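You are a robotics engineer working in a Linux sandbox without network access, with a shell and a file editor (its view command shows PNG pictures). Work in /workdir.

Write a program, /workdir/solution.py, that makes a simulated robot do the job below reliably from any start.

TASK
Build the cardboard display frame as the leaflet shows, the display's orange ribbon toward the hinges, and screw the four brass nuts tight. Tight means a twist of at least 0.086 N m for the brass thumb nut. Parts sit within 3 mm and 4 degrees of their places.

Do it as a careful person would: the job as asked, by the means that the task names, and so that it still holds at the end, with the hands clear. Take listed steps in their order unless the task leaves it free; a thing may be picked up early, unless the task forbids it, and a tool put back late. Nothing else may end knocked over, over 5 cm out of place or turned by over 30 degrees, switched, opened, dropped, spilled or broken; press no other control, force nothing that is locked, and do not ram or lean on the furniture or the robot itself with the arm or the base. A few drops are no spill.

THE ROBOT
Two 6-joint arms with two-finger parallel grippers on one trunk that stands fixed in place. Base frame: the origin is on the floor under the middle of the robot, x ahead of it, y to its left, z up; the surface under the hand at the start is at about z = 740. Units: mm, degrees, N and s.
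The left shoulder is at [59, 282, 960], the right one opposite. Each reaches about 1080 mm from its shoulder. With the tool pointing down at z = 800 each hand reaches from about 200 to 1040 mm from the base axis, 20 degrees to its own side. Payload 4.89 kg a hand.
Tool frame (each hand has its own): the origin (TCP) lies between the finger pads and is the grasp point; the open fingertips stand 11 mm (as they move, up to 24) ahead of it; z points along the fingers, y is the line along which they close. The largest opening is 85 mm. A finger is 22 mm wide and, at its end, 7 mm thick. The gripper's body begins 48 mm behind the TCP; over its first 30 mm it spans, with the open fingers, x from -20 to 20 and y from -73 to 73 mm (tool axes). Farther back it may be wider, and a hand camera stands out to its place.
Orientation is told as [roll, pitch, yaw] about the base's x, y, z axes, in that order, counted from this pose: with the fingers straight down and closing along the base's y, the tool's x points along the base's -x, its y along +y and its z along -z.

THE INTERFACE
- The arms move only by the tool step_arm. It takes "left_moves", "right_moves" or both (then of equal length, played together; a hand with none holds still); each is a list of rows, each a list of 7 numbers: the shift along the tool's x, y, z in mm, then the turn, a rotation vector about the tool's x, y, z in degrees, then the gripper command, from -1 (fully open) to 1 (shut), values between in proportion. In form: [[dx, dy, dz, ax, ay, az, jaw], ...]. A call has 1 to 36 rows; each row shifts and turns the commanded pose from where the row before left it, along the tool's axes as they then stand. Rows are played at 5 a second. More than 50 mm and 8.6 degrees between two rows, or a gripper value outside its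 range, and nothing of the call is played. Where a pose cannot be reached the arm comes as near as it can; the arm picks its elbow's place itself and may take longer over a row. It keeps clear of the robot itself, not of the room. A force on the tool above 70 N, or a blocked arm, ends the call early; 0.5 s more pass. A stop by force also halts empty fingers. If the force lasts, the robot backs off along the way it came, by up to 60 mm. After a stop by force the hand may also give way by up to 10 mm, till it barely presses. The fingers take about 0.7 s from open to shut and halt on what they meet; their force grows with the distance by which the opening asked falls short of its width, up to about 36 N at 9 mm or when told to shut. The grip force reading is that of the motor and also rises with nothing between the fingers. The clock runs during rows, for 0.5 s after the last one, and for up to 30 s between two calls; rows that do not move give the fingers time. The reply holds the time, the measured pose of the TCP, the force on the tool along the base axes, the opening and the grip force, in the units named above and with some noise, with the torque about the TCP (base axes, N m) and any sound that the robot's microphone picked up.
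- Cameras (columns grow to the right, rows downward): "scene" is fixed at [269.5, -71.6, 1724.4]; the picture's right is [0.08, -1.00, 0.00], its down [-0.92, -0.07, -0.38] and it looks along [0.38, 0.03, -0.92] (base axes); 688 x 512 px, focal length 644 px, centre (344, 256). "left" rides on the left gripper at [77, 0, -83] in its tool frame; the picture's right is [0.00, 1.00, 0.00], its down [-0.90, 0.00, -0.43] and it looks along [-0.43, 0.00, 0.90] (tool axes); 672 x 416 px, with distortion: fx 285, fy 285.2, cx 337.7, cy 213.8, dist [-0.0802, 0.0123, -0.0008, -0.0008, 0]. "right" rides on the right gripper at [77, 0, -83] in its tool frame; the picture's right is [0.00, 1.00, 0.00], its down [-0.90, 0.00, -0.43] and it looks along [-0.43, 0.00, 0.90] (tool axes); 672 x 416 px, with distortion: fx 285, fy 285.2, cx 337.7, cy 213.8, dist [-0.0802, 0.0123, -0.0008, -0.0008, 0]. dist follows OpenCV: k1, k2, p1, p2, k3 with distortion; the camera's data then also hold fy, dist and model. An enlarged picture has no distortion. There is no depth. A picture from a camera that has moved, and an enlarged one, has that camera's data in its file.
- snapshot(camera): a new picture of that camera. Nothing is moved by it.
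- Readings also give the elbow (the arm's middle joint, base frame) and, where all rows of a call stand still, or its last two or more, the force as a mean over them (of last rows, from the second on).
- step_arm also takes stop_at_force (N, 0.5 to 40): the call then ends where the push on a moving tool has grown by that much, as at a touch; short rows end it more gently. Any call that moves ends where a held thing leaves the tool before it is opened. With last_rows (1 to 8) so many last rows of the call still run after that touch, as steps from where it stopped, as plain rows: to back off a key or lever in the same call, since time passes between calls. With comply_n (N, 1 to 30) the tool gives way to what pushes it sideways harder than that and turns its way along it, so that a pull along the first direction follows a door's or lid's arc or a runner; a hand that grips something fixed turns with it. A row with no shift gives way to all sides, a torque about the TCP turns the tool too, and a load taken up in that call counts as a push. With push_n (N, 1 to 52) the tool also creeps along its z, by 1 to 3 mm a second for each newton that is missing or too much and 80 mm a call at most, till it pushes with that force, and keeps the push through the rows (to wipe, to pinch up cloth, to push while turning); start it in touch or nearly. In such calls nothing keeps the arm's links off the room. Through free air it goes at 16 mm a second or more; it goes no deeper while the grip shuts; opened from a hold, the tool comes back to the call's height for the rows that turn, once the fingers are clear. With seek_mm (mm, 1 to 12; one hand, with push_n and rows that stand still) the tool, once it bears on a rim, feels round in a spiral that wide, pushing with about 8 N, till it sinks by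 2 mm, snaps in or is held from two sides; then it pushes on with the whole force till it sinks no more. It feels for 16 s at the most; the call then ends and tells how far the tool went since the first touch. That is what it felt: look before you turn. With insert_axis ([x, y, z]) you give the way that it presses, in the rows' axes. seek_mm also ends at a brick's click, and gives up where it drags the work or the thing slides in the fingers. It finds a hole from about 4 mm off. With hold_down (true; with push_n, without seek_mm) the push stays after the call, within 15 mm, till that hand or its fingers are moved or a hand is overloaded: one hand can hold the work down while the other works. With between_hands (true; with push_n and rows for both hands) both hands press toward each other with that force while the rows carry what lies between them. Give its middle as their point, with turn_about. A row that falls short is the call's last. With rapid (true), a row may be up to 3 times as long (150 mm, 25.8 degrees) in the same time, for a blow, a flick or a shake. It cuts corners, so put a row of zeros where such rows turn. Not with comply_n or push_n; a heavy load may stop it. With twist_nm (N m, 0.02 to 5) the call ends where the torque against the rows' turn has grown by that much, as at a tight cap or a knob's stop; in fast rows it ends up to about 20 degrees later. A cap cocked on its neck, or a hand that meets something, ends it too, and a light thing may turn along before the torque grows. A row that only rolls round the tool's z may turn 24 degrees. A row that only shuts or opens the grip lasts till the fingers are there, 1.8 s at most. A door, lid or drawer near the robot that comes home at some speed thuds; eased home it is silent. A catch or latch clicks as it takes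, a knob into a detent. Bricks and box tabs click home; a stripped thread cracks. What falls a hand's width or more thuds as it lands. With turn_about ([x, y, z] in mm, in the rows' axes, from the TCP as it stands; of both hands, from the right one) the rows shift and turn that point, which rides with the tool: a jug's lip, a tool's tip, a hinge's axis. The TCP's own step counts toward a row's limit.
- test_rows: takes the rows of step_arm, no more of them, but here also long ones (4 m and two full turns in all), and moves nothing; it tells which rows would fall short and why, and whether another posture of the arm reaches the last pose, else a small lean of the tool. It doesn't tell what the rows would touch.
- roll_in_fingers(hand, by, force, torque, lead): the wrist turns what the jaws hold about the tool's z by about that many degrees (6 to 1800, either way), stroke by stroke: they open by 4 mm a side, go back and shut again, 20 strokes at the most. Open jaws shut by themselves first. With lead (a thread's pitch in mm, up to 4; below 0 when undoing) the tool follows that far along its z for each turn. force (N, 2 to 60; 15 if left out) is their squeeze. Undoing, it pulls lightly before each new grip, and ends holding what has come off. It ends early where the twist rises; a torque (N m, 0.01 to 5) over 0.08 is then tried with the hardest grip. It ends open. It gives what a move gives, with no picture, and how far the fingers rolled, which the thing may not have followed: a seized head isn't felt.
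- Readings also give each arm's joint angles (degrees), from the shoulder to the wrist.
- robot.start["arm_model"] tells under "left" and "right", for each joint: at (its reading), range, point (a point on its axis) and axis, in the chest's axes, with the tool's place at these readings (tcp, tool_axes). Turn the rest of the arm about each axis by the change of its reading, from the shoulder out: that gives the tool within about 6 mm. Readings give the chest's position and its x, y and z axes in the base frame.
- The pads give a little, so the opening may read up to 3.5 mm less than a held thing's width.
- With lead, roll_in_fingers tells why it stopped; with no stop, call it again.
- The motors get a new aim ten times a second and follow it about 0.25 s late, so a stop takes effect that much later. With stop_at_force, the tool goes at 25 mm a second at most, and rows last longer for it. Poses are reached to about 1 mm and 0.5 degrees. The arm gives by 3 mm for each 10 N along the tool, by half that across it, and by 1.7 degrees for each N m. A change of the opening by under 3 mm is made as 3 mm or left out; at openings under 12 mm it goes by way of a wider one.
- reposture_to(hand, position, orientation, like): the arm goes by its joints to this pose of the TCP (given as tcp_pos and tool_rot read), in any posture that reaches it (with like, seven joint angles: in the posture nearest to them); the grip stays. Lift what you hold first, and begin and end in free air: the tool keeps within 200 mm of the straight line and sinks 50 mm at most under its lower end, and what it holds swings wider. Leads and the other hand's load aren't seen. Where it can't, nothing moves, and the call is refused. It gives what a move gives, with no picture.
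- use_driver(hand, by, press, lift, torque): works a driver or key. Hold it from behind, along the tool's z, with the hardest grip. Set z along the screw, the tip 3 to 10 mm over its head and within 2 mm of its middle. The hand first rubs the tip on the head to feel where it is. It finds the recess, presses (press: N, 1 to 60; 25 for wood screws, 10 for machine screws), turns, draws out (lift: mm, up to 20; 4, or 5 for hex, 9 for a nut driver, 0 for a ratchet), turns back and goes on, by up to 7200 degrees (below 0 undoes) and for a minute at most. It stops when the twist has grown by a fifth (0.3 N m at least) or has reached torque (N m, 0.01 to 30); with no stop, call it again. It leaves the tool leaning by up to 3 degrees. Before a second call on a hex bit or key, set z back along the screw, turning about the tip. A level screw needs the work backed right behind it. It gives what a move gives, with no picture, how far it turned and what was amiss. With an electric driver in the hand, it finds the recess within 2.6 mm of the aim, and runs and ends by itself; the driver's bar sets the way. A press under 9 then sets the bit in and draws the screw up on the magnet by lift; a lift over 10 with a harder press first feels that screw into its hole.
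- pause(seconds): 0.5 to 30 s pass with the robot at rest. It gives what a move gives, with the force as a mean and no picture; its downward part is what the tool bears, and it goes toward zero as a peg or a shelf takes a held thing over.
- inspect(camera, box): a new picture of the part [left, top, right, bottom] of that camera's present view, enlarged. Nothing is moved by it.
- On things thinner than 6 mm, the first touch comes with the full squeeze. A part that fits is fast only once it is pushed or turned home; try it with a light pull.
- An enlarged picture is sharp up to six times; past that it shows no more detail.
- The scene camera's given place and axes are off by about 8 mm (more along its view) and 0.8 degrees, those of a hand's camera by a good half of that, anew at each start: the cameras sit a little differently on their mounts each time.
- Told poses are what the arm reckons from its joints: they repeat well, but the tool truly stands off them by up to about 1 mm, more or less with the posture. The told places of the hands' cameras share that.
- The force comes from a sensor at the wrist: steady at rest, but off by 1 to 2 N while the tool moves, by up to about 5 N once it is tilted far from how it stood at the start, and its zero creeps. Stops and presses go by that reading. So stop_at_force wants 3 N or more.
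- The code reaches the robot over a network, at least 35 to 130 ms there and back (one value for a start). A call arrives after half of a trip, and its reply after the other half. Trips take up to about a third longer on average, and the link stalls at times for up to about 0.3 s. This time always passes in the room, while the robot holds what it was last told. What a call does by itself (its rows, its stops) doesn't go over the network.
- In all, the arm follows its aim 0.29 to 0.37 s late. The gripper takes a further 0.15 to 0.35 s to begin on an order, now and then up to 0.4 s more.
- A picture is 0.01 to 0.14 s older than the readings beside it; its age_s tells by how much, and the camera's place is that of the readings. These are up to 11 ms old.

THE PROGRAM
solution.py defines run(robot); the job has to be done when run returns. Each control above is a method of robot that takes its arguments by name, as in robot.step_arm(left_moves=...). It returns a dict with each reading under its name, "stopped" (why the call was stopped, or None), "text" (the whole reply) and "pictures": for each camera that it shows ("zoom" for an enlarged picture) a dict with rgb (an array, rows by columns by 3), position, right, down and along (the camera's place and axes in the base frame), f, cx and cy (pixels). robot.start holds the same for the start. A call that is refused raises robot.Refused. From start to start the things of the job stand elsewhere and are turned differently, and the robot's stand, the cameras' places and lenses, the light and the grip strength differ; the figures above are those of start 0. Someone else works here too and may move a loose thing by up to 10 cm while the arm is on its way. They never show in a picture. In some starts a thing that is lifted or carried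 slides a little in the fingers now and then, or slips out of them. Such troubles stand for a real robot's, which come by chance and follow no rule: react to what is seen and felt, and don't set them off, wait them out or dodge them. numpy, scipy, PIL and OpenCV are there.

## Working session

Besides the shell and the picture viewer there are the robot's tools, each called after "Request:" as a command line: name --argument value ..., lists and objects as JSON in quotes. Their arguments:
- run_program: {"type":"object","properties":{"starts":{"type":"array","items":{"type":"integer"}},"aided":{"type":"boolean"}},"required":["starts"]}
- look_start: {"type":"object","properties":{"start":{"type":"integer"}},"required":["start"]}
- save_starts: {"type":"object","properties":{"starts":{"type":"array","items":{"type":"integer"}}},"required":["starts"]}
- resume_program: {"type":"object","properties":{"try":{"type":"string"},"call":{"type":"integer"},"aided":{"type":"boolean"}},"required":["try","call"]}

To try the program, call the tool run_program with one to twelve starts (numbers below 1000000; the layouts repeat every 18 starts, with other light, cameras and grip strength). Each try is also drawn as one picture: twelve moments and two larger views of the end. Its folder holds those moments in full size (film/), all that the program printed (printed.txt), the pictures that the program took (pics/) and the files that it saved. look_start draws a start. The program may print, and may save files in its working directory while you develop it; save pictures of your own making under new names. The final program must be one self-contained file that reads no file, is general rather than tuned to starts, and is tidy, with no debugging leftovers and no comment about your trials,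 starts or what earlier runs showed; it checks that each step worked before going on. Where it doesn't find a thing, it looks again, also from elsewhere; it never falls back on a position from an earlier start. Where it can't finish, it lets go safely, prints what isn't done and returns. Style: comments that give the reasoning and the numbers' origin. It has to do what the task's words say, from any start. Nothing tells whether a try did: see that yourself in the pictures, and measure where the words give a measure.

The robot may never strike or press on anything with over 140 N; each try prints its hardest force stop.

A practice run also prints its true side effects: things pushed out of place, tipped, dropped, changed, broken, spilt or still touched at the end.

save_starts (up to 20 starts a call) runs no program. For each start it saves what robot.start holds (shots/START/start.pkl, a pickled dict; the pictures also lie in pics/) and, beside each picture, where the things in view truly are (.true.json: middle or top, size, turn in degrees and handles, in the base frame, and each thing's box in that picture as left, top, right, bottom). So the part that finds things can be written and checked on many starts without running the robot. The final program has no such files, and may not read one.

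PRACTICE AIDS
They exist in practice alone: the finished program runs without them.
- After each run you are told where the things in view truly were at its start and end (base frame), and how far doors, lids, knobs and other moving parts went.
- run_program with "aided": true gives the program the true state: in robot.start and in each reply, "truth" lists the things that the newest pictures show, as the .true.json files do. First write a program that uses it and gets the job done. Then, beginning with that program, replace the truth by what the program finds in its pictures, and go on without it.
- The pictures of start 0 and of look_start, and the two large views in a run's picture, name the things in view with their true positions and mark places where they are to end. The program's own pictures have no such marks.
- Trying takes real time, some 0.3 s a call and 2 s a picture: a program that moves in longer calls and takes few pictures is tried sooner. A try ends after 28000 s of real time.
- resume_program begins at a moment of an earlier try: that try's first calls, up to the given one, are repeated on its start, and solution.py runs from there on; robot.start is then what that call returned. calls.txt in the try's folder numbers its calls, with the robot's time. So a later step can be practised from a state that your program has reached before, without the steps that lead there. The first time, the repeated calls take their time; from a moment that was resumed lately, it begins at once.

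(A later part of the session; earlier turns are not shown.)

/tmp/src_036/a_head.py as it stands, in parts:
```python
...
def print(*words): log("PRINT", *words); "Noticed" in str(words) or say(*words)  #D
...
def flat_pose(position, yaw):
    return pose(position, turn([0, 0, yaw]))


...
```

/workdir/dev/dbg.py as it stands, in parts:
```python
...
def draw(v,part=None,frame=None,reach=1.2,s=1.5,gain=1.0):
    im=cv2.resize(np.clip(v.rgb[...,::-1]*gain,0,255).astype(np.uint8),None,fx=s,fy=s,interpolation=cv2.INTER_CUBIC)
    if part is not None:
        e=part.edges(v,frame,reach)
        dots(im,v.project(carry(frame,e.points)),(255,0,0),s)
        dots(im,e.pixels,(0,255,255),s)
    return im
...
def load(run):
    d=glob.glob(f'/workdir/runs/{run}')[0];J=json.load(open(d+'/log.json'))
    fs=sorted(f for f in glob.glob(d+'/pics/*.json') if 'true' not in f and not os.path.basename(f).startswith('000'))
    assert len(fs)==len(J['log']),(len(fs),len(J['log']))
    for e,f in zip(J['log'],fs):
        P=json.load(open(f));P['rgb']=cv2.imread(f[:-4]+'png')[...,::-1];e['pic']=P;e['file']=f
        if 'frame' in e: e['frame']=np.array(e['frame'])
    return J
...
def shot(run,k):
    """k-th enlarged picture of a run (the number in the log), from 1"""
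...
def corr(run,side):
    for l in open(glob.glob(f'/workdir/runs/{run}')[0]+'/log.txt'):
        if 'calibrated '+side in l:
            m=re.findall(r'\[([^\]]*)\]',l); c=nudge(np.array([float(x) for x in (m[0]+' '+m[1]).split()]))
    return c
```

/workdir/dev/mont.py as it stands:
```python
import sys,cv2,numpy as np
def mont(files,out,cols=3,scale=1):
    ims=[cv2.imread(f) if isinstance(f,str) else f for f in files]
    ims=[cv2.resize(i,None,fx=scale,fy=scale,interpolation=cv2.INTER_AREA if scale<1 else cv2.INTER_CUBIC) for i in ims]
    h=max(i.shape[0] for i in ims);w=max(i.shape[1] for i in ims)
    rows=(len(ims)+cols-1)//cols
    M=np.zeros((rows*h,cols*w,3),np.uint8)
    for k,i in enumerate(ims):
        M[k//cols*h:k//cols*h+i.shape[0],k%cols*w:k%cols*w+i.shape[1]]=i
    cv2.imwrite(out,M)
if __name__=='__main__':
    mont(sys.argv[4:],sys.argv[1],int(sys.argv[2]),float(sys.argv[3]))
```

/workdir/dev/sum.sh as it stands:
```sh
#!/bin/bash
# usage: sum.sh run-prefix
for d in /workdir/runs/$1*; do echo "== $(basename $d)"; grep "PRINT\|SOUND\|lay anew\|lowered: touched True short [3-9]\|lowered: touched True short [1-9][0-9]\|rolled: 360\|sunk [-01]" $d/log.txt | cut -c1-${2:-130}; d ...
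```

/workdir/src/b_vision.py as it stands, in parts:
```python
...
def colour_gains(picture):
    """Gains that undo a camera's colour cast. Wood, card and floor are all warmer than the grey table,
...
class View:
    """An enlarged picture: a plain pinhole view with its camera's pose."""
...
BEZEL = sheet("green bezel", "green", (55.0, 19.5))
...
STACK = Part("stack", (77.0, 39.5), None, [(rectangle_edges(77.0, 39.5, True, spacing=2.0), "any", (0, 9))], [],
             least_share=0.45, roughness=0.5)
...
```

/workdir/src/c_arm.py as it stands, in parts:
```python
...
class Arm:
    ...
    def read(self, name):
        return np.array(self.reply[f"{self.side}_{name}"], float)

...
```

Request:
run_program --starts '[400,401,402,403,404,405,406,407,408,409,410,411]'

```text
start 400: the program ran to its end; ended at 1004 s after 649 calls; force stops 0; side effects: none; picture: runs/046_start400/film.png
truly, at the start (base frame, mm): oak back plate middle [628.0, -64.0, 756.0], turned -44.0 degrees; brown spacer sheet middle [426.0, -8.0, 754.0], turned -47.0 degrees; brown spacer sheet middle [837.0, -128.0, 754.0], turned -41.0 degrees; white frame sheet middle [766.0, -211.0, 754.0], turned -42.0 degrees; white frame sheet middle [509.0, 65.0, 754.0], turned -47.0 degrees; green bezel sheet middle [591.0, 138.0, 754.0], turned -48.0 degrees; display panel middle [725.0, 6.0, 747.0], turned -54.0 degrees; brass thumb nut middle [479.0, -165.0, 746.0], turned -100.0 degrees; brass thumb nut middle [394.0, -105.0, 746.0], turned -57.0 degrees; brass thumb nut middle [712.0, -272.0, 746.0], turned -60.0 degrees; brass thumb nut middle [624.0, -311.0, 746.0], turned -87.0 degrees; frame leaflet middle [826.0, 136.0, 873.0], turned -46.0 degrees; sheet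 rest middle [509.0, 65.0, 746.0], turned -48.0 degrees; peg strip middle [552.0, -148.0, 747.0], turned -45.0 degrees; mailer left inner wall middle [839.0, -379.0, 741.0], turned to 0.0 degrees (shut 90.0, open 0.0); mailer left front ear middle [833.0, -496.0, 741.0], turned to -0.0 degrees (shut 90.0, open 0.0)
truly, at the end (base frame, mm): oak back plate middle [630.0, -65.0, 756.0], turned -43.0 degrees; brown spacer sheet middle [625.0, -71.0, 749.0], turned -43.0 degrees; brown spacer sheet middle [625.0, -71.0, 752.0], turned -43.0 degrees; white frame sheet middle [625.0, -72.0, 759.0], turned -43.0 degrees; white frame sheet middle [625.0, -71.0, 756.0], turned -43.0 degrees; green bezel sheet middle [625.0, -72.0, 763.0], turned -43.0 degrees; display panel middle [625.0, -71.0, 754.0], turned -42.0 degrees; brass thumb nut middle [596.0, -2.0, 771.0], turned 21.0 degrees; brass thumb nut middle [696.0, -95.0, 771.0], turned 23.0 degrees; brass thumb nut middle [554.0, -48.0, 771.0], turned 62.0 degrees; brass thumb nut middle [653.0, -140.0, 771.0], turned 21.0 degrees; door middle [440.0, 793.0, 999.0], turned to 0.0 degrees (shut 0.0, open 100.0); peg strip middle [552.0, -148.0, 747.0], turned -45.0 degrees
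truly, parts that move: mailer left inner wall turns from 90 (shut) to 0 (open) degrees: 0 at the start, 0 to 0 on the way, 0 at the end; mailer left front ear turns from 90 (shut) to 0 (open) degrees: -0 at the start, -0 to -0 on the way, -0 at the end; door turns from 0 (shut) to 100 (open) degrees: 0 at the start, 0 to 0 on the way, 0 at the end; mailer left wall top turns from 90 (shut) to 0 (open) degrees: 0 at the start, 0 to 0 on the way, 0 at the end
The frame is built and its four nuts are tight.

start 401: the program ran to its end; ended at 1116 s after 761 calls; force stops 0; side effects: none; picture: runs/046_start401/film.png
truly, at the start (base frame, mm): oak back plate middle [661.0, 52.0, 756.0], turned -45.0 degrees; brown spacer sheet middle [453.0, 85.0, 754.0], turned -44.0 degrees; brown spacer sheet middle [831.0, -60.0, 754.0], turned -46.0 degrees; white frame sheet middle [753.0, -138.0, 754.0], turned -47.0 degrees; white frame sheet middle [530.0, 163.0, 754.0], turned -44.0 degrees; green bezel sheet middle [608.0, 240.0, 754.0], turned -45.0 degrees; display panel middle [753.0, 109.0, 747.0], turned -36.0 degrees; brass thumb nut middle [369.0, 75.0, 746.0], turned -40.0 degrees; brass thumb nut middle [663.0, -208.0, 746.0], turned -57.0 degrees; brass thumb nut middle [633.0, -114.0, 748.0], turned -98.0 degrees; brass thumb nut middle [914.0, -43.0, 746.0], turned -109.0 degrees; sheet rest middle [530.0, 163.0, 746.0], turned -45.0 degrees; peg strip middle [587.0, -42.0, 747.0], turned -45.0 degrees; frame leaflet middle [889.0, 249.0, 873.0], turned -43.0 degrees; sheet rest middle [792.0, -99.0, 746.0], turned -45.0 degrees; mailer left inner wall middle [874.0, -273.0, 741.0], turned to 0.0 degrees (shut 90.0, open 0.0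)
truly, at the end (base frame, mm): oak back plate middle [663.0, 52.0, 756.0], turned -46.0 degrees; brown spacer sheet middle [657.0, 47.0, 752.0], turned -46.0 degrees; brown spacer sheet middle [657.0, 46.0, 749.0], turned -46.0 degrees; white frame sheet middle [657.0, 46.0, 759.0], turned -47.0 degrees; white frame sheet middle [657.0, 46.0, 756.0], turned -47.0 degrees; green bezel sheet middle [657.0, 46.0, 763.0], turned -47.0 degrees; display panel middle [657.0, 46.0, 754.0], turned -46.0 degrees; brass thumb nut middle [682.0, -24.0, 771.0], turned 55.0 degrees; brass thumb nut middle [632.0, 117.0, 771.0], turned 52.0 degrees; brass thumb nut middle [726.0, 19.0, 771.0], turned -39.0 degrees; brass thumb nut middle [587.0, 74.0, 771.0], turned -18.0 degrees; sheet rest middle [530.0, 163.0, 746.0], turned -45.0 degrees
truly, parts that move: mailer left inner wall turns from 90 (shut) to 0 (open) degrees: 0 at the start, 0 to 0 on the way, 0 at the end; mailer left wall top turns from 90 (shut) to 0 (open) degrees: 0 at the start, 0 to 0 on the way, 0 at the end; mailer left outer wall turns from 90 (shut) to 0 (open) degrees: -0 at the start, -0 to -0 on the way, -0 at the end; mailer left front ear turns from 90 (shut) to 0 (open) degrees: -0 at the start, -0 to -0 on the way, -0 at the end; mailer left back ear turns from 90 (shut) to 0 (open) degrees: 0 at the start, 0 to 0 on the way, 0 at the end; mailer left lid wing turns from 90 (shut) to 0 (open) degrees: 0 at the start, 0 to 0 on the way, 0 at the end
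The frame is built and its four nuts are tight.

start 402: the program ran to its end; ended at 1001 s after 660 calls; force stops 0; side effects: none; picture: runs/046_start402/film.png
truly, at the start (base frame, mm): oak back plate middle [701.0, -11.0, 756.0], turned -52.0 degrees; brown spacer sheet middle [495.0, 46.0, 754.0], turned -42.0 degrees; brown spacer sheet middle [852.0, -108.0, 754.0], turned -45.0 degrees; white frame sheet middle [775.0, -187.0, 754.0], turned -46.0 degrees; white frame sheet middle [570.0, 126.0, 754.0], turned -42.0 degrees; green bezel sheet middle [646.0, 206.0, 754.0], turned -43.0 degrees; display panel middle [803.0, 79.0, 747.0], turned 147.0 degrees; brass thumb nut middle [646.0, -202.0, 746.0], turned -19.0 degrees; brass thumb nut middle [537.0, -65.0, 746.0], turned 35.0 degrees; brass thumb nut middle [565.0, -87.0, 746.0], turned -83.0 degrees; brass thumb nut middle [521.0, -111.0, 746.0], turned 3.0 degrees; sheet rest middle [570.0, 126.0, 746.0], turned -43.0 degrees; sheet rest middle [814.0, -148.0, 746.0], turned -44.0 degrees; frame leaflet middle [900.0, 221.0, 873.0], turned -48.0 degrees; peg strip middle [622.0, -78.0, 747.0], turned -45.0 degrees; mailer left inner wall middle [909.0, -308.0, 741.0], turned to 0.0 degrees (shut 90.0, open 0.0)
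truly, at the end (base frame, mm): oak back plate middle [703.0, -12.0, 756.0], turned -54.0 degrees; brown spacer sheet middle [696.0, -17.0, 749.0], turned -55.0 degrees; brown spacer sheet middle [697.0, -17.0, 752.0], turned -55.0 degrees; white frame sheet middle [696.0, -17.0, 759.0], turned -54.0 degrees; white frame sheet middle [697.0, -17.0, 756.0], turned -54.0 degrees; green bezel sheet middle [696.0, -16.0, 763.0], turned -55.0 degrees; display panel middle [696.0, -17.0, 754.0], turned -55.0 degrees; brass thumb nut middle [682.0, 57.0, 771.0], turned 91.0 degrees; brass thumb nut middle [632.0, 21.0, 771.0], turned 129.0 degrees; brass thumb nut middle [711.0, -90.0, 771.0], turned -1.0 degrees; brass thumb nut middle [761.0, -54.0, 771.0], turned 99.0 degrees; door middle [511.0, 864.0, 999.0], turned to 0.0 degrees (shut 0.0, open 100.0)
truly, parts that move: mailer left inner wall turns from 90 (shut) to 0 (open) degrees: 0 at the start, 0 to 0 on the way, 0 at the end; mailer left wall top turns from 90 (shut) to 0 (open) degrees: 0 at the start, 0 to 0 on the way, 0 at the end; mailer left front ear turns from 90 (shut) to 0 (open) degrees: -0 at the start, -0 to -0 on the way, -0 at the end; door turns from 0 (shut) to 100 (open) degrees: 0 at the start, 0 to 0 on the way, 0 at the end
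The frame is built and its four nuts are tight.

start 403: the program ran to its end; ended at 983 s after 649 calls; force stops 0; side effects: none; picture: runs/046_start403/film.png
truly, at the start (base frame, mm): oak back plate middle [730.0, 33.0, 756.0], turned -37.0 degrees; brown spacer sheet middle [516.0, 92.0, 754.0], turned -44.0 degrees; brown spacer sheet middle [930.0, -32.0, 754.0], turned -48.0 degrees; white frame sheet middle [849.0, -107.0, 754.0], turned -49.0 degrees; white frame sheet middle [595.0, 169.0, 754.0], turned -44.0 degrees; green bezel sheet middle [673.0, 246.0, 754.0], turned -45.0 degrees; display panel middle [811.0, 139.0, 747.0], turned -37.0 degrees; brass thumb nut middle [654.0, -118.0, 746.0], turned -140.0 degrees; brass thumb nut middle [711.0, -154.0, 746.0], turned -45.0 degrees; brass thumb nut middle [547.0, -44.0, 746.0], turned -76.0 degrees; brass thumb nut middle [581.0, -72.0, 746.0], turned 152.0 degrees; sheet rest middle [595.0, 169.0, 746.0], turned -45.0 degrees; peg strip middle [658.0, -42.0, 747.0], turned -45.0 degrees; frame leaflet middle [910.0, 258.0, 873.0], turned -44.0 degrees
truly, at the end (base frame, mm): oak back plate middle [734.0, 32.0, 756.0], turned -39.0 degrees; brown spacer sheet middle [730.0, 26.0, 752.0], turned -39.0 degrees; brown spacer sheet middle [730.0, 26.0, 749.0], turned -39.0 degrees; white frame sheet middle [730.0, 25.0, 759.0], turned -39.0 degrees; white frame sheet middle [730.0, 25.0, 756.0], turned -39.0 degrees; green bezel sheet middle [730.0, 25.0, 763.0], turned -39.0 degrees; display panel middle [730.0, 26.0, 754.0], turned -38.0 degrees; brass thumb nut middle [657.0, 44.0, 771.0], turned -29.0 degrees; brass thumb nut middle [696.0, 92.0, 771.0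], turned 69.0 degrees; brass thumb nut middle [802.0, 7.0, 771.0], turned 25.0 degrees; brass thumb nut middle [763.0, -41.0, 771.0], turned -109.0 degrees; sheet rest middle [595.0, 169.0, 746.0], turned -45.0 degrees
truly, parts that move: mailer left inner wall turns from 90 (shut) to 0 (open) degrees: 0 at the start, 0 to 0 on the way, 0 at the end; mailer left wall top turns from 90 (shut) to 0 (open) degrees: 0 at the start, 0 to 0 on the way, 0 at the end
The frame is built and its four nuts are tight.

start 404: the program ran to its end; ended at 1089 s after 665 calls; force stops 0; side effects: none; picture: runs/046_start404/film.png
truly, at the start (base frame, mm): oak back plate middle [660.0, -40.0, 756.0], turned -45.0 degrees; brown spacer sheet middle [447.0, 16.0, 754.0], turned -49.0 degrees; brown spacer sheet middle [853.0, -95.0, 754.0], turned -46.0 degrees; white frame sheet middle [776.0, -173.0, 754.0], turned -47.0 degrees; white frame sheet middle [532.0, 86.0, 754.0], turned -49.0 degrees; green bezel sheet middle [617.0, 156.0, 754.0], turned -50.0 degrees; display panel middle [735.0, 24.0, 747.0], turned -39.0 degrees; brass thumb nut middle [674.0, -177.0, 746.0], turned 77.0 degrees; brass thumb nut middle [600.0, -216.0, 746.0], turned 9.0 degrees; brass thumb nut middle [590.0, -85.0, 746.0], turned 120.0 degrees; brass thumb nut middle [487.0, -112.0, 746.0], turned -148.0 degrees; mailer left inner wall middle [874.0, -344.0, 741.0], turned to 0.0 degrees (shut 90.0, open 0.0); mailer left front ear middle [869.0, -461.0, 741.0], turned to -0.0 degrees (shut 90.0, open 0.0); sheet rest middle [532.0, 86.0, 746.0], turned -50.0 degrees; peg strip middle [587.0, -113.0, 747.0], turned -45.0 degrees; mailer left wall top middle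 [898.0, -368.0, 741.0], turned to 0.0 degrees (shut 90.0, open 0.0)
truly, at the end (base frame, mm): oak back plate middle [662.0, -40.0, 756.0], turned -47.0 degrees; brown spacer sheet middle [656.0, -45.0, 749.0], turned -48.0 degrees; brown spacer sheet middle [656.0, -45.0, 752.0], turned -48.0 degrees; white frame sheet middle [657.0, -46.0, 759.0], turned -48.0 degrees; white frame sheet middle [657.0, -46.0, 756.0], turned -48.0 degrees; green bezel sheet middle [657.0, -46.0, 763.0], turned -48.0 degrees; display panel middle [656.0, -45.0, 754.0], turned -48.0 degrees; brass thumb nut middle [633.0, 25.0, 771.0], turned -175.0 degrees; brass thumb nut middle [587.0, -16.0, 771.0], turned 102.0 degrees; brass thumb nut middle [725.0, -75.0, 771.0], turned -138.0 degrees; brass thumb nut middle [679.0, -117.0, 771.0], turned 19.0 degrees; door middle [475.0, 829.0, 999.0], turned to 0.0 degrees (shut 0.0, open 100.0)
truly, parts that move: mailer left inner wall turns from 90 (shut) to 0 (open) degrees: 0 at the start, 0 to 0 on the way, 0 at the end; mailer left front ear turns from 90 (shut) to 0 (open) degrees: -0 at the start, -0 to -0 on the way, -0 at the end; mailer left wall top turns from 90 (shut) to 0 (open) degrees: 0 at the start, 0 to 0 on the way, 0 at the end; mailer left outer wall turns from 90 (shut) to 0 (open) degrees: -0 at the start, -0 to -0 on the way, -0 at the end; door turns from 0 (shut) to 100 (open) degrees: 0 at the start, 0 to 0 on the way, 0 at the end
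The frame is built and its four nuts are tight.

start 405: the program ran to its end; ended at 1034 s after 674 calls; force stops 0; side effects: none; picture: runs/046_start405/film.png
truly, at the start (base frame, mm): oak back plate middle [693.0, 137.0, 756.0], turned -36.0 degrees; brown spacer sheet middle [457.0, 163.0, 754.0], turned -44.0 degrees; brown spacer sheet middle [854.0, 38.0, 754.0], turned -44.0 degrees; white frame sheet middle [780.0, -43.0, 754.0], turned -45.0 degrees; white frame sheet middle [535.0, 241.0, 754.0], turned -44.0 degrees; green bezel sheet middle [692.0, 305.0, 753.0], turned -42.0 degrees; display panel middle [773.0, 224.0, 747.0], turned -39.0 degrees; brass thumb nut middle [663.0, -36.0, 746.0], turned 137.0 degrees; brass thumb nut middle [695.0, -81.0, 746.0], turned 115.0 degrees; brass thumb nut middle [613.0, -28.0, 746.0], turned -48.0 degrees; brass thumb nut middle [545.0, 30.0, 746.0], turned 164.0 degrees; sheet rest middle [535.0, 241.0, 746.0], turned -45.0 degrees; peg strip middle [622.0, 64.0, 747.0], turned -45.0 degrees; sheet rest middle [817.0, -3.0, 746.0], turned -43.0 degrees; mailer left inner wall middle [909.0, -167.0, 741.0], turned to 0.0 degrees (shut 90.0, open 0.0); frame leaflet middle [963.0, 307.0, 873.0], turned -54.0 degrees
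truly, at the end (base frame, mm): oak back plate middle [695.0, 137.0, 756.0], turned -40.0 degrees; brown spacer sheet middle [690.0, 131.0, 749.0], turned -40.0 degrees; brown spacer sheet middle [690.0, 131.0, 752.0], turned -40.0 degrees; white frame sheet middle [690.0, 131.0, 756.0], turned -40.0 degrees; white frame sheet middle [690.0, 131.0, 759.0], turned -40.0 degrees; green bezel sheet middle [690.0, 130.0, 763.0], turned -40.0 degrees; display panel middle [691.0, 131.0, 754.0], turned -40.0 degrees; brass thumb nut middle [618.0, 151.0, 771.0], turned -150.0 degrees; brass thumb nut middle [658.0, 198.0, 771.0], turned -157.0 degrees; brass thumb nut middle [762.0, 111.0, 771.0], turned 25.0 degrees; brass thumb nut middle [722.0, 63.0, 771.0], turned -102.0 degrees; sheet rest middle [537.0, 242.0, 746.0], turned -45.0 degrees
truly, parts that move: mailer left inner wall turns from 90 (shut) to 0 (open) degrees: 0 at the start, 0 to 0 on the way, 0 at the end; mailer left wall top turns from 90 (shut) to 0 (open) degrees: 0 at the start, 0 to 0 on the way, 0 at the end
The frame is built and its four nuts are tight.

start 406: the program ran to its end; ended at 1111 s after 708 calls; force stops 0; side effects: none; picture: runs/046_start406/film.png
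truly, at the start (base frame, mm): oak back plate middle [730.0, 30.0, 756.0], turned -45.0 degrees; brown spacer sheet middle [539.0, 88.0, 754.0], turned -44.0 degrees; brown spacer sheet middle [890.0, -83.0, 754.0], turned -52.0 degrees; white frame sheet middle [804.0, -152.0, 754.0], turned -53.0 degrees; white frame sheet middle [617.0, 166.0, 754.0], turned -44.0 degrees; green bezel sheet middle [746.0, 186.0, 754.0], turned 145.0 degrees; display panel middle [806.0, 106.0, 747.0], turned -42.0 degrees; brass thumb nut middle [910.0, 45.0, 746.0], turned -15.0 degrees; brass thumb nut middle [564.0, -30.0, 746.0], turned -43.0 degrees; brass thumb nut middle [617.0, -108.0, 746.0], turned 40.0 degrees; brass thumb nut middle [601.0, -64.0, 746.0], turned 83.0 degrees; sheet rest middle [617.0, 166.0, 746.0], turned -45.0 degrees; peg strip middle [658.0, -42.0, 747.0], turned -45.0 degrees; sheet rest middle [847.0, -118.0, 746.0], turned -51.0 degrees; mailer left front ear middle [939.0, -390.0, 741.0], turned to -0.0 degrees (shut 90.0, open 0.0); mailer left inner wall middle [945.0, -273.0, 741.0], turned to 0.0 degrees (shut 90.0, open 0.0)
truly, at the end (base frame, mm): oak back plate middle [734.0, 28.0, 756.0], turned -48.0 degrees; brown spacer sheet middle [728.0, 23.0, 752.0], turned -48.0 degrees; brown spacer sheet middle [729.0, 23.0, 749.0], turned -48.0 degrees; white frame sheet middle [728.0, 23.0, 759.0], turned -48.0 degrees; white frame sheet middle [728.0, 23.0, 756.0], turned -48.0 degrees; green bezel sheet middle [728.0, 22.0, 763.0], turned 132.0 degrees; display panel middle [729.0, 23.0, 754.0], turned -47.0 degrees; brass thumb nut middle [750.0, -48.0, 771.0], turned 71.0 degrees; brass thumb nut middle [796.0, -7.0, 771.0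], turned 60.0 degrees; brass thumb nut middle [659.0, 52.0, 771.0], turned -165.0 degrees; brass thumb nut middle [705.0, 94.0, 771.0], turned -160.0 degrees; sheet rest middle [615.0, 163.0, 746.0], turned -45.0 degrees
truly, parts that move: mailer left front ear turns from 90 (shut) to 0 (open) degrees: -0 at the start, -0 to -0 on the way, -0 at the end; mailer left inner wall turns from 90 (shut) to 0 (open) degrees: 0 at the start, 0 to 0 on the way, 0 at the end; mailer left wall top turns from 90 (shut) to 0 (open) degrees: 0 at the start, 0 to 0 on the way, 0 at the end
The frame is built and its four nuts are tight.

start 407: the program ran to its end; ended at 1069 s after 749 calls; force stops 0; side effects: none; picture: runs/046_start407/film.png
truly, at the start (base frame, mm): oak back plate middle [645.0, 102.0, 756.0], turned -41.0 degrees; brown spacer sheet middle [434.0, 147.0, 754.0], turned -44.0 degrees; brown spacer sheet middle [840.0, 10.0, 754.0], turned -44.0 degrees; white frame sheet middle [765.0, -70.0, 754.0], turned -45.0 degrees; white frame sheet middle [512.0, 224.0, 754.0], turned -45.0 degrees; green bezel sheet middle [702.0, 231.0, 755.0], turned -51.0 degrees; display panel middle [735.0, 177.0, 747.0], turned -42.0 degrees; brass thumb nut middle [645.0, 330.0, 746.0], turned 32.0 degrees; brass thumb nut middle [840.0, 143.0, 746.0], turned -45.0 degrees; brass thumb nut middle [582.0, -11.0, 754.0], turned 100.0 degrees; brass thumb nut middle [685.0, -107.0, 746.0], turned 40.0 degrees; mailer left front ear middle [869.0, -319.0, 741.0], turned to -0.0 degrees (shut 90.0, open 0.0); mailer left inner wall middle [874.0, -202.0, 741.0], turned to 0.0 degrees (shut 90.0, open 0.0); mailer left wall top middle [898.0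, -226.0, 741.0], turned to 0.0 degrees (shut 90.0, open 0.0); sheet rest middle [512.0, 224.0, 746.0], turned -46.0 degrees; mailer left outer wall middle [923.0, -251.0, 741.0], turned to -0.0 degrees (shut 90.0, open 0.0)
truly, at the end (base frame, mm): oak back plate middle [647.0, 101.0, 756.0], turned -44.0 degrees; brown spacer sheet middle [642.0, 94.0, 749.0], turned -44.0 degrees; brown spacer sheet middle [642.0, 94.0, 752.0], turned -44.0 degrees; white frame sheet middle [642.0, 95.0, 759.0], turned -44.0 degrees; white frame sheet middle [642.0, 95.0, 756.0], turned -44.0 degrees; green bezel sheet middle [642.0, 95.0, 763.0], turned -44.0 degrees; display panel middle [642.0, 94.0, 754.0], turned -44.0 degrees; brass thumb nut middle [669.0, 25.0, 771.0], turned 102.0 degrees; brass thumb nut middle [712.0, 69.0, 771.0], turned 64.0 degrees; brass thumb nut middle [571.0, 120.0, 771.0], turned 135.0 degrees; brass thumb nut middle [615.0, 165.0, 771.0], turned 148.0 degrees; sheet rest middle [512.0, 224.0, 746.0], turned -46.0 degrees
truly, parts that move: mailer left front ear turns from 90 (shut) to 0 (open) degrees: -0 at the start, -0 to -0 on the way, -0 at the end; mailer left inner wall turns from 90 (shut) to 0 (open) degrees: 0 at the start, 0 to 0 on the way, 0 at the end; mailer left wall top turns from 90 (shut) to 0 (open) degrees: 0 at the start, 0 to 0 on the way, 0 at the end; mailer left outer wall turns from 90 (shut) to 0 (open) degrees: -0 at the start, -0 to -0 on the way, -0 at the end
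The display is not to be seen; it may lie under another part.
The frame is built and its four nuts are tight.

start 408: the program ran to its end; ended at 1043 s after 693 calls; force stops 0; side effects: none; picture: runs/046_start408/film.png
truly, at the start (base frame, mm): oak back plate middle [656.0, 16.0, 756.0], turned -43.0 degrees; brown spacer sheet middle [474.0, 84.0, 754.0], turned -43.0 degrees; brown spacer sheet middle [873.0, 0.0, 754.0], turned -41.0 degrees; white frame sheet middle [803.0, -85.0, 754.0], turned -42.0 degrees; white frame sheet middle [551.0, 162.0, 754.0], turned -44.0 degrees; green bezel sheet middle [668.0, 215.0, 753.0], turned -36.0 degrees; display panel middle [735.0, 140.0, 747.0], turned -41.0 degrees; brass thumb nut middle [683.0, -210.0, 746.0], turned -168.0 degrees; brass thumb nut middle [764.0, -193.0, 746.0], turned 86.0 degrees; brass thumb nut middle [522.0, -117.0, 746.0], turned -45.0 degrees; brass thumb nut middle [661.0, -138.0, 746.0], turned 111.0 degrees; sheet rest middle [551.0, 162.0, 746.0], turned -45.0 degrees; mailer left inner wall middle [874.0, -273.0, 741.0], turned to 0.0 degrees (shut 90.0, open 0.0); peg strip middle [587.0, -42.0, 747.0], turned -45.0 degrees; frame leaflet middle [909.0, 242.0, 873.0], turned -46.0 degrees; mailer left wall top middle [898.0, -297.0, 741.0], turned to 0.0 degrees (shut 90.0, open 0.0)
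truly, at the end (base frame, mm): oak back plate middle [658.0, 14.0, 756.0], turned -46.0 degrees; brown spacer sheet middle [652.0, 8.0, 749.0], turned -45.0 degrees; brown spacer sheet middle [652.0, 8.0, 752.0], turned -45.0 degrees; white frame sheet middle [652.0, 8.0, 756.0], turned -45.0 degrees; white frame sheet middle [653.0, 8.0, 759.0], turned -45.0 degrees; green bezel sheet middle [652.0, 8.0, 763.0], turned -45.0 degrees; display panel middle [653.0, 8.0, 754.0], turned -45.0 degrees; brass thumb nut middle [722.0, -19.0, 771.0], turned -65.0 degrees; brass thumb nut middle [678.0, -62.0, 771.0], turned -98.0 degrees; brass thumb nut middle [582.0, 35.0, 771.0], turned 34.0 degrees; brass thumb nut middle [627.0, 78.0, 771.0], turned -128.0 degrees; sheet rest middle [552.0, 162.0, 746.0], turned -45.0 degrees
truly, parts that move: mailer left inner wall turns from 90 (shut) to 0 (open) degrees: 0 at the start, 0 to 0 on the way, 0 at the end; mailer left wall top turns from 90 (shut) to 0 (open) degrees: 0 at the start, 0 to 0 on the way, 0 at the end; mailer left front ear turns from 90 (shut) to 0 (open) degrees: -0 at the start, -0 to -0 on the way, -0 at the end; mailer left outer wall turns from 90 (shut) to 0 (open) degrees: -0 at the start, -0 to -0 on the way, -0 at the end
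The frame is built and its four nuts are tight.

start 409: the program ran to its end; ended at 1005 s after 701 calls; force stops 0; side effects: none; picture: runs/046_start409/film.png
truly, at the start (base frame, mm): oak back plate middle [640.0, 12.0, 756.0], turned -38.0 degrees; brown spacer sheet middle [415.0, 56.0, 754.0], turned -47.0 degrees; brown spacer sheet middle [805.0, -87.0, 754.0], turned -40.0 degrees; white frame sheet middle [735.0, -172.0, 754.0], turned -41.0 degrees; white frame sheet middle [497.0, 129.0, 754.0], turned -47.0 degrees; green bezel sheet middle [579.0, 202.0, 754.0], turned -48.0 degrees; display panel middle [709.0, 105.0, 747.0], turned -51.0 degrees; brass thumb nut middle [616.0, -264.0, 746.0], turned -35.0 degrees; brass thumb nut middle [861.0, 5.0, 746.0], turned 4.0 degrees; brass thumb nut middle [425.0, -69.0, 746.0], turned 144.0 degrees; brass thumb nut middle [491.0, -140.0, 746.0], turned 29.0 degrees; sheet rest middle [497.0, 129.0, 746.0], turned -48.0 degrees; mailer left inner wall middle [839.0, -308.0, 741.0], turned to 0.0 degrees (shut 90.0, open 0.0); mailer left wall top middle [863.0, -332.0, 741.0], turned to 0.0 degrees (shut 90.0, open 0.0); mailer left front ear middle [833.0, -425.0, 741.0], turned to -0.0 degrees (shut 90.0, open 0.0); sheet rest middle [770.0, -130.0, 746.0], turned -39.0 degrees
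truly, at the end (base frame, mm): oak back plate middle [642.0, 12.0, 756.0], turned -39.0 degrees; brown spacer sheet middle [637.0, 6.0, 752.0], turned -39.0 degrees; brown spacer sheet middle [637.0, 6.0, 749.0], turned -39.0 degrees; white frame sheet middle [637.0, 5.0, 756.0], turned -39.0 degrees; white frame sheet middle [637.0, 5.0, 759.0], turned -39.0 degrees; green bezel sheet middle [636.0, 6.0, 763.0], turned -39.0 degrees; display panel middle [637.0, 5.0, 754.0], turned -39.0 degrees; brass thumb nut middle [709.0, -13.0, 771.0], turned 102.0 degrees; brass thumb nut middle [670.0, -61.0, 771.0], turned 84.0 degrees; brass thumb nut middle [604.0, 73.0, 771.0], turned -126.0 degrees; brass thumb nut middle [565.0, 25.0, 771.0], turned 157.0 degrees; door middle [440.0, 864.0, 999.0], turned to 0.0 degrees (shut 0.0, open 100.0); sheet rest middle [497.0, 129.0, 746.0], turned -48.0 degrees
truly, parts that move: mailer left inner wall turns from 90 (shut) to 0 (open) degrees: 0 at the start, 0 to 0 on the way, 0 at the end; mailer left wall top turns from 90 (shut) to 0 (open) degrees: 0 at the start, 0 to 0 on the way, 0 at the end; mailer left front ear turns from 90 (shut) to 0 (open) degrees: -0 at the start, -0 to -0 on the way, -0 at the end; mailer left outer wall turns from 90 (shut) to 0 (open) degrees: -0 at the start, -0 to -0 on the way, -0 at the end; door turns from 0 (shut) to 100 (open) degrees: 0 at the start, 0 to 0 on the way, 0 at the end; mailer left lid wing turns from 90 (shut) to 0 (open) degrees: 0 at the start, 0 to 0 on the way, 0 at the end
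The frame is built and its four nuts are tight.

start 410: the program ran to its end; ended at 1031 s after 674 calls; force stops 0; side effects: none; picture: runs/046_start410/film.png
truly, at the start (base frame, mm): oak back plate middle [655.0, -30.0, 756.0], turned -51.0 degrees; brown spacer sheet middle [435.0, 7.0, 754.0], turned -44.0 degrees; brown spacer sheet middle [821.0, -137.0, 754.0], turned -49.0 degrees; white frame sheet middle [739.0, -210.0, 754.0], turned -50.0 degrees; white frame sheet middle [513.0, 84.0, 754.0], turned -44.0 degrees; green bezel sheet middle [592.0, 161.0, 754.0], turned -45.0 degrees; display panel middle [737.0, 56.0, 747.0], turned 114.0 degrees; brass thumb nut middle [616.0, -148.0, 754.0], turned -151.0 degrees; brass thumb nut middle [843.0, -58.0, 746.0], turned -10.0 degrees; brass thumb nut middle [527.0, -182.0, 746.0], turned -36.0 degrees; brass thumb nut middle [614.0, -220.0, 746.0], turned -128.0 degrees; peg strip middle [587.0, -113.0, 747.0], turned -45.0 degrees; sheet rest middle [780.0, -173.0, 746.0], turned -48.0 degrees; sheet rest middle [513.0, 84.0, 746.0], turned -45.0 degrees; frame leaflet middle [955.0, 109.0, 873.0], turned -52.0 degrees; mailer left inner wall middle [874.0, -344.0, 741.0], turned to 0.0 degrees (shut 90.0, open 0.0)
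truly, at the end (base frame, mm): oak back plate middle [655.0, -30.0, 756.0], turned -54.0 degrees; brown spacer sheet middle [649.0, -34.0, 752.0], turned -54.0 degrees; brown spacer sheet middle [649.0, -34.0, 749.0], turned -54.0 degrees; white frame sheet middle [649.0, -35.0, 756.0], turned -54.0 degrees; white frame sheet middle [649.0, -34.0, 759.0], turned -53.0 degrees; green bezel sheet middle [649.0, -34.0, 763.0], turned -54.0 degrees; display panel middle [650.0, -34.0, 754.0], turned -54.0 degrees; brass thumb nut middle [714.0, -71.0, 771.0], turned 53.0 degrees; brass thumb nut middle [664.0, -107.0, 771.0], turned 100.0 degrees; brass thumb nut middle [584.0, 2.0, 771.0], turned 47.0 degrees; brass thumb nut middle [634.0, 39.0, 771.0], turned -36.0 degrees; door middle [475.0, 829.0, 999.0], turned to 0.0 degrees (shut 0.0, open 100.0)
truly, parts that move: mailer left inner wall turns from 90 (shut) to 0 (open) degrees: 0 at the start, 0 to 0 on the way, 0 at the end; door turns from 0 (shut) to 100 (open) degrees: 0 at the start, 0 to 0 on the way, 0 at the end; mailer left wall top turns from 90 (shut) to 0 (open) degrees: 0 at the start, 0 to 0 on the way, 0 at the end
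The frame is built and its four nuts are tight.

start 411: the program ran to its end; ended at 1158 s after 749 calls; force stops 0; side effects: none; picture: runs/046_start411/film.png
truly, at the start (base frame, mm): oak back plate middle [745.0, 35.0, 756.0], turned -47.0 degrees; brown spacer sheet middle [519.0, 87.0, 754.0], turned -49.0 degrees; brown spacer sheet middle [890.0, -85.0, 754.0], turned -42.0 degrees; white frame sheet middle [817.0, -168.0, 754.0], turned -43.0 degrees; white frame sheet middle [605.0, 156.0, 754.0], turned -50.0 degrees; green bezel sheet middle [802.0, 180.0, 753.0], turned 135.0 degrees; display panel middle [880.0, 85.0, 747.0], turned 138.0 degrees; brass thumb nut middle [756.0, -205.0, 746.0], turned -118.0 degrees; brass thumb nut middle [568.0, -83.0, 746.0], turned 72.0 degrees; brass thumb nut middle [637.0, -110.0, 746.0], turned -112.0 degrees; brass thumb nut middle [652.0, -88.0, 746.0], turned -174.0 degrees; sheet rest middle [605.0, 156.0, 746.0], turned -51.0 degrees; frame leaflet middle [959.0, 267.0, 873.0], turned -46.0 degrees; peg strip middle [659.0, -37.0, 747.0], turned -43.0 degrees; sheet rest middle [853.0, -126.0, 746.0], turned -41.0 degrees; mailer left inner wall middle [945.0, -273.0, 741.0], turned to 0.0 degrees (shut 90.0, open 0.0)
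truly, at the end (base frame, mm): oak back plate middle [746.0, 36.0, 756.0], turned -46.0 degrees; brown spacer sheet middle [741.0, 31.0, 752.0], turned -46.0 degrees; brown spacer sheet middle [740.0, 30.0, 749.0], turned -46.0 degrees; white frame sheet middle [741.0, 31.0, 759.0], turned -46.0 degrees; white frame sheet middle [740.0, 31.0, 756.0], turned -46.0 degrees; green bezel sheet middle [740.0, 30.0, 763.0], turned 134.0 degrees; display panel middle [740.0, 31.0, 754.0], turned -46.0 degrees; brass thumb nut middle [765.0, -40.0, 771.0], turned -28.0 degrees; brass thumb nut middle [716.0, 101.0, 771.0], turned -176.0 degrees; brass thumb nut middle [810.0, 3.0, 771.0], turned -2.0 degrees; brass thumb nut middle [671.0, 58.0, 771.0], turned -85.0 degrees; sheet rest middle [605.0, 156.0, 746.0], turned -51.0 degrees
truly, parts that move: mailer left inner wall turns from 90 (shut) to 0 (open) degrees: 0 at the start, 0 to 0 on the way, 0 at the end; mailer left front ear turns from 90 (shut) to 0 (open) degrees: -0 at the start, -0 to -0 on the way, -0 at the end; mailer left wall top turns from 90 (shut) to 0 (open) degrees: 0 at the start, 0 to 0 on the way, 0 at the end
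The frame is built and its four nuts are tight.
```

```bash
cd /workdir; bash dev/sum.sh 046 | grep -v "The frame is built"; grep -h " check " runs/04[456]_*/log.txt | grep display | sed 's/.*display //' | python -c "
import sys,ast,numpy as np
v=[np.abs(np.array(ast.literal_eval(l.rsplit(' ',1)[0]))[:,:2]).max() for l in sys.stdin]
print(np.sort(v))"; grep -h " plate \(left\|right\)" runs/04[456]_*/log.txt | awk '{print $NF}' | sort -n | head -8 | tr '\n' ' '
```

```text
== 046_start400
== 046_start401
485/163    lay anew [ 800.69 -101.4   769.07] yaw -135.00 tilt 175.00 nut [802.22 -99.91 748.23] yaw 0.12 tilt 2.46
487/163 PRINT Noticed: the right hand did not get to [ 801. -101.  789.] (stopped in row 4 (right hand): the held thing left the t
529/181    lay anew [ 801.55 -101.14  769.38] yaw -135.00 tilt 175.00 nut [803.06 -99.64 748.1 ] yaw -0.11 tilt 2.35
617/202    lay anew [534.85 -68.69 768.63] yaw -68.56 tilt 145.00 nut [537.38 -75.15 748.05] yaw 7.24 tilt 0.07
== 046_start402
== 046_start403
== 046_start404
== 046_start405
== 046_start406
542/164    lay anew [796.86  90.92 768.18] yaw -135.00 tilt 170.00 nut [799.24  93.21 748.4 ] yaw -0.08 tilt 2.53
== 046_start407
203/88 PRINT The display is not to be seen; it may lie under another part.
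== 046_start408
276/87    lowered: touched True short 9.6 entered 2.0 [[-0.36, 0.81], [-0.27, 0.81], [-0.36, 0.63], [-0.27, 0.63]]
321/105    lowered: touched True short 6.6 entered 2.5 [[-0.3, -0.45], [-0.46, -0.45], [-0.31, -0.14], [-0.46, -0.14]]
== 046_start409
485/163 PRINT Noticed: the left hand cannot get a view of [925. 220. 752.].
516/180 PRINT Noticed: the nut is no longer where it was seen.
== 046_start410
214/68    lowered: touched True short 5.3 entered 21.2 [[0.65, 0.15], [0.54, 0.15], [0.65, 0.43], [0.54, 0.42]]
== 046_start411
468/149    lay anew [609.49 -43.54 764.99] yaw -105.00 tilt 130.00 nut [603.94 -64.06 751.68] yaw -11.72 tilt 102.99
504/158    lay anew [ 687.12 -118.31  765.02] yaw -101.70 tilt 130.00 nut [ 683.94 -132.85  748.62] yaw -7.97 tilt 2.52
596/179    lay anew [605.55 -57.92 769.2 ] yaw -105.00 tilt 180.00 nut [604.76 -61.33 748.45] yaw 0.39 tilt 2.43
[0.14 0.17 0.21 0.22 0.23 0.24 0.24 0.25 0.26 0.27 0.29 0.32 0.34 0.35
 0.36 0.37 0.37 0.39 0.4  0.43 0.44 0.44 0.45 0.47 0.48 0.48 0.49 0.51
 0.52 0.52 0.52 0.53 0.53 0.62 0.63 0.67]
0.14 0.39 0.39 0.41 0.41 0.41 0.41 0.41 
```

```bash
cd /workdir; grep " plate \(left\|right\)" runs/04[456]_*/log.txt | awk '$NF<0.42' | cut -c1-140; grep -B12 -A14 "PRINT Noticed: the stack does not" runs/044_start301/log.txt | cut -c1-190
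```

```text
runs/044_start301/log.txt:625/178 plate right [619.37  18.07 746.99] yaw -39.52 tilt 0.00 share 0.14
runs/044_start301/log.txt:870/212 plate left [635.85   5.59 747.03] yaw -39.21 tilt 0.00 share 0.39
runs/044_start301/log.txt:966/216 plate left [636.41   6.24 747.25] yaw -39.51 tilt 0.00 share 0.41
runs/044_start301/log.txt:972/220 plate left [636.64   6.39 747.18] yaw -39.51 tilt 0.00 share 0.39
runs/046_start409/log.txt:806/226 plate left [635.91   5.24 748.9 ] yaw -39.07 tilt 0.00 share 0.41
runs/046_start409/log.txt:897/230 plate left [636.17   5.76 748.93] yaw -38.66 tilt 0.00 share 0.41
runs/046_start409/log.txt:902/234 plate left [635.83   5.73 748.94] yaw -38.69 tilt 0.00 share 0.41
runs/046_start409/log.txt:993/238 plate left [636.01   6.24 748.74] yaw -38.99 tilt 0.00 share 0.41
572/171    over nut [ 490.65 -139.63  746.96] yaw -0.01 tilt 0.99 share 1.00 tool [ 490.58 -139.67  768.01] yaw 150.00 tilt 180.00 put lean 0.0
582/172    nut held [ 0.71 -0.02 21.24] yaw 149.80 tilt 178.04 share 0.98 was [ 0.99  0.   21.13] free [-0.47  0.05 22.91] yaw 149.80 tilt 177.80 w 16.0 20.9
590/173    near studs [0.28 0.21 0.  ] share 1.00
590/174    nut held [ 0.65 -0.04 21.24] yaw 149.79 tilt 178.45 share 0.79 was [ 0.71 -0.02 21.24] free [ 0.68 -0.04 21.19] yaw 149.79 tilt 178.90 w 16.0 20.2
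592/174    stop right 593.9 stopped in row 4 (right hand): the force on the tool changed by as much as was asked; the commanded pose now l [-0.4  0.6  0.5]
594/174    on stud 0 touched True sunk 3.51 [ 0.71 -0.59] [-0.4  0.6  0.5]
598/174    stroke 0 [707.6 -14.7 796.5] [-0.8  0.9  2.9] [-0.08 -0.06 -0.02] 16.0
609/174    stroke 1 [707.8 -15.  796.1] [-0.9  0.5 -0.4] [ 0.02 -0.09 -0.04] 15.6
616/175    nut on stud 0 [ 1.11  0.28 28.89] yaw 39.18 tilt 1.80 share 0.98 off expected [-0.32 -0.14  0.5 ]
625/176    outline shares [np.float64(0.6), np.float64(0.65)]
625/178    joint [619.37  18.07 746.99] yaw -39.52 tilt 0.00 share 0.14
625/178 plate right [619.37  18.07 746.99] yaw -39.52 tilt 0.00 share 0.14
625/178 PRINT Noticed: the stack does not show where and as it should.
625/178 TROUBLE in tighten_end
636/187 overview plate [651.07  11.9  757.32] yaw -39.06 tilt 0.08
643/188    outline shares [np.float64(0.65), np.float64(0.67)]
643/190    joint [636.29   4.09 746.74] yaw -39.53 tilt 0.00 share 0.64
643/190 plate right [636.29   4.09 746.74] yaw -39.53 tilt 0.00 share 0.64
647/190    stop left 650.3 stopped in row 13 (left hand): the force on the tool changed by as much as was asked; the commanded pose now l [-0.9  0.8  1.6]
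650/190 holder left True [572.3  55.4 784. ] yaw -129.60 tilt 135.10 vs [573.66  55.77 786.89] yaw -129.53 tilt 135.00
654/191    outline shares [np.float64(0.88), np.float64(0.85)]
654/193    joint [636.33   4.49 746.26] yaw -39.60 tilt 0.00 share 0.59
654/193 plate right [636.33   4.49 746.26] yaw -39.60 tilt 0.00 share 0.59
657/194    nut on stud 0 [-0.4  -0.17 28.63] yaw 39.62 tilt 1.56 share 0.87 off expected [-0.41  0.12  1.63]
669/194    stroke 0 [707.8 -15.4 795.4] [0.4 0.  2.5] [-0.04 -0.07 -0.03] 16.0
681/194    stroke 1 [707.6 -15.6 795.8] [-0.9 -2.5  3. ] [-0.14 -0.09 -0.02] 15.6
693/194    stroke 2 [708.6 -14.6 793.5] [0.  0.3 1.9] [-0.11 -0.11 -0.01] 15.6
```

```bash
cd /workdir; cat > dev/t11.py <<'EOF'
exec(open('/workdir/dev/dbg.py').read())
run='044_start301'
d='/workdir/runs/'+run
def V(run,k,side):
    f=f'/workdir/runs/{run}/pics/000_{side}.json'; P=json.load(open(f)); P['rgb']=cv2.imread(f[:-4]+'png')[...,::-1]
    return View(shot(run,k),colour_gains(P),corr(run,side))
v=V(run,176,'right')
ims=[draw(v,STACK,flat_pose([636.3,4.1,764.7],-39.5),2.0,1.0)]
ims.append(draw(V(run,210,'left'),STACK,flat_pose([635.85,5.59,765.0],-39.21),2.0,1.0))
for k in (211,212):
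    ims.append(draw(V(run,k,'left'),BEZEL,flat_pose([635.85,5.59,765.03],-39.21),0.6,1.0))
print([i.shape for i in ims])
cv2.imwrite('/workdir/view/a.png',np.vstack([np.hstack(ims[:2]),np.hstack(ims[2:])]))
EOF
python dev/t11.py
```

```text
[(416, 672, 3), (416, 672, 3), (416, 672, 3), (416, 672, 3)]
```

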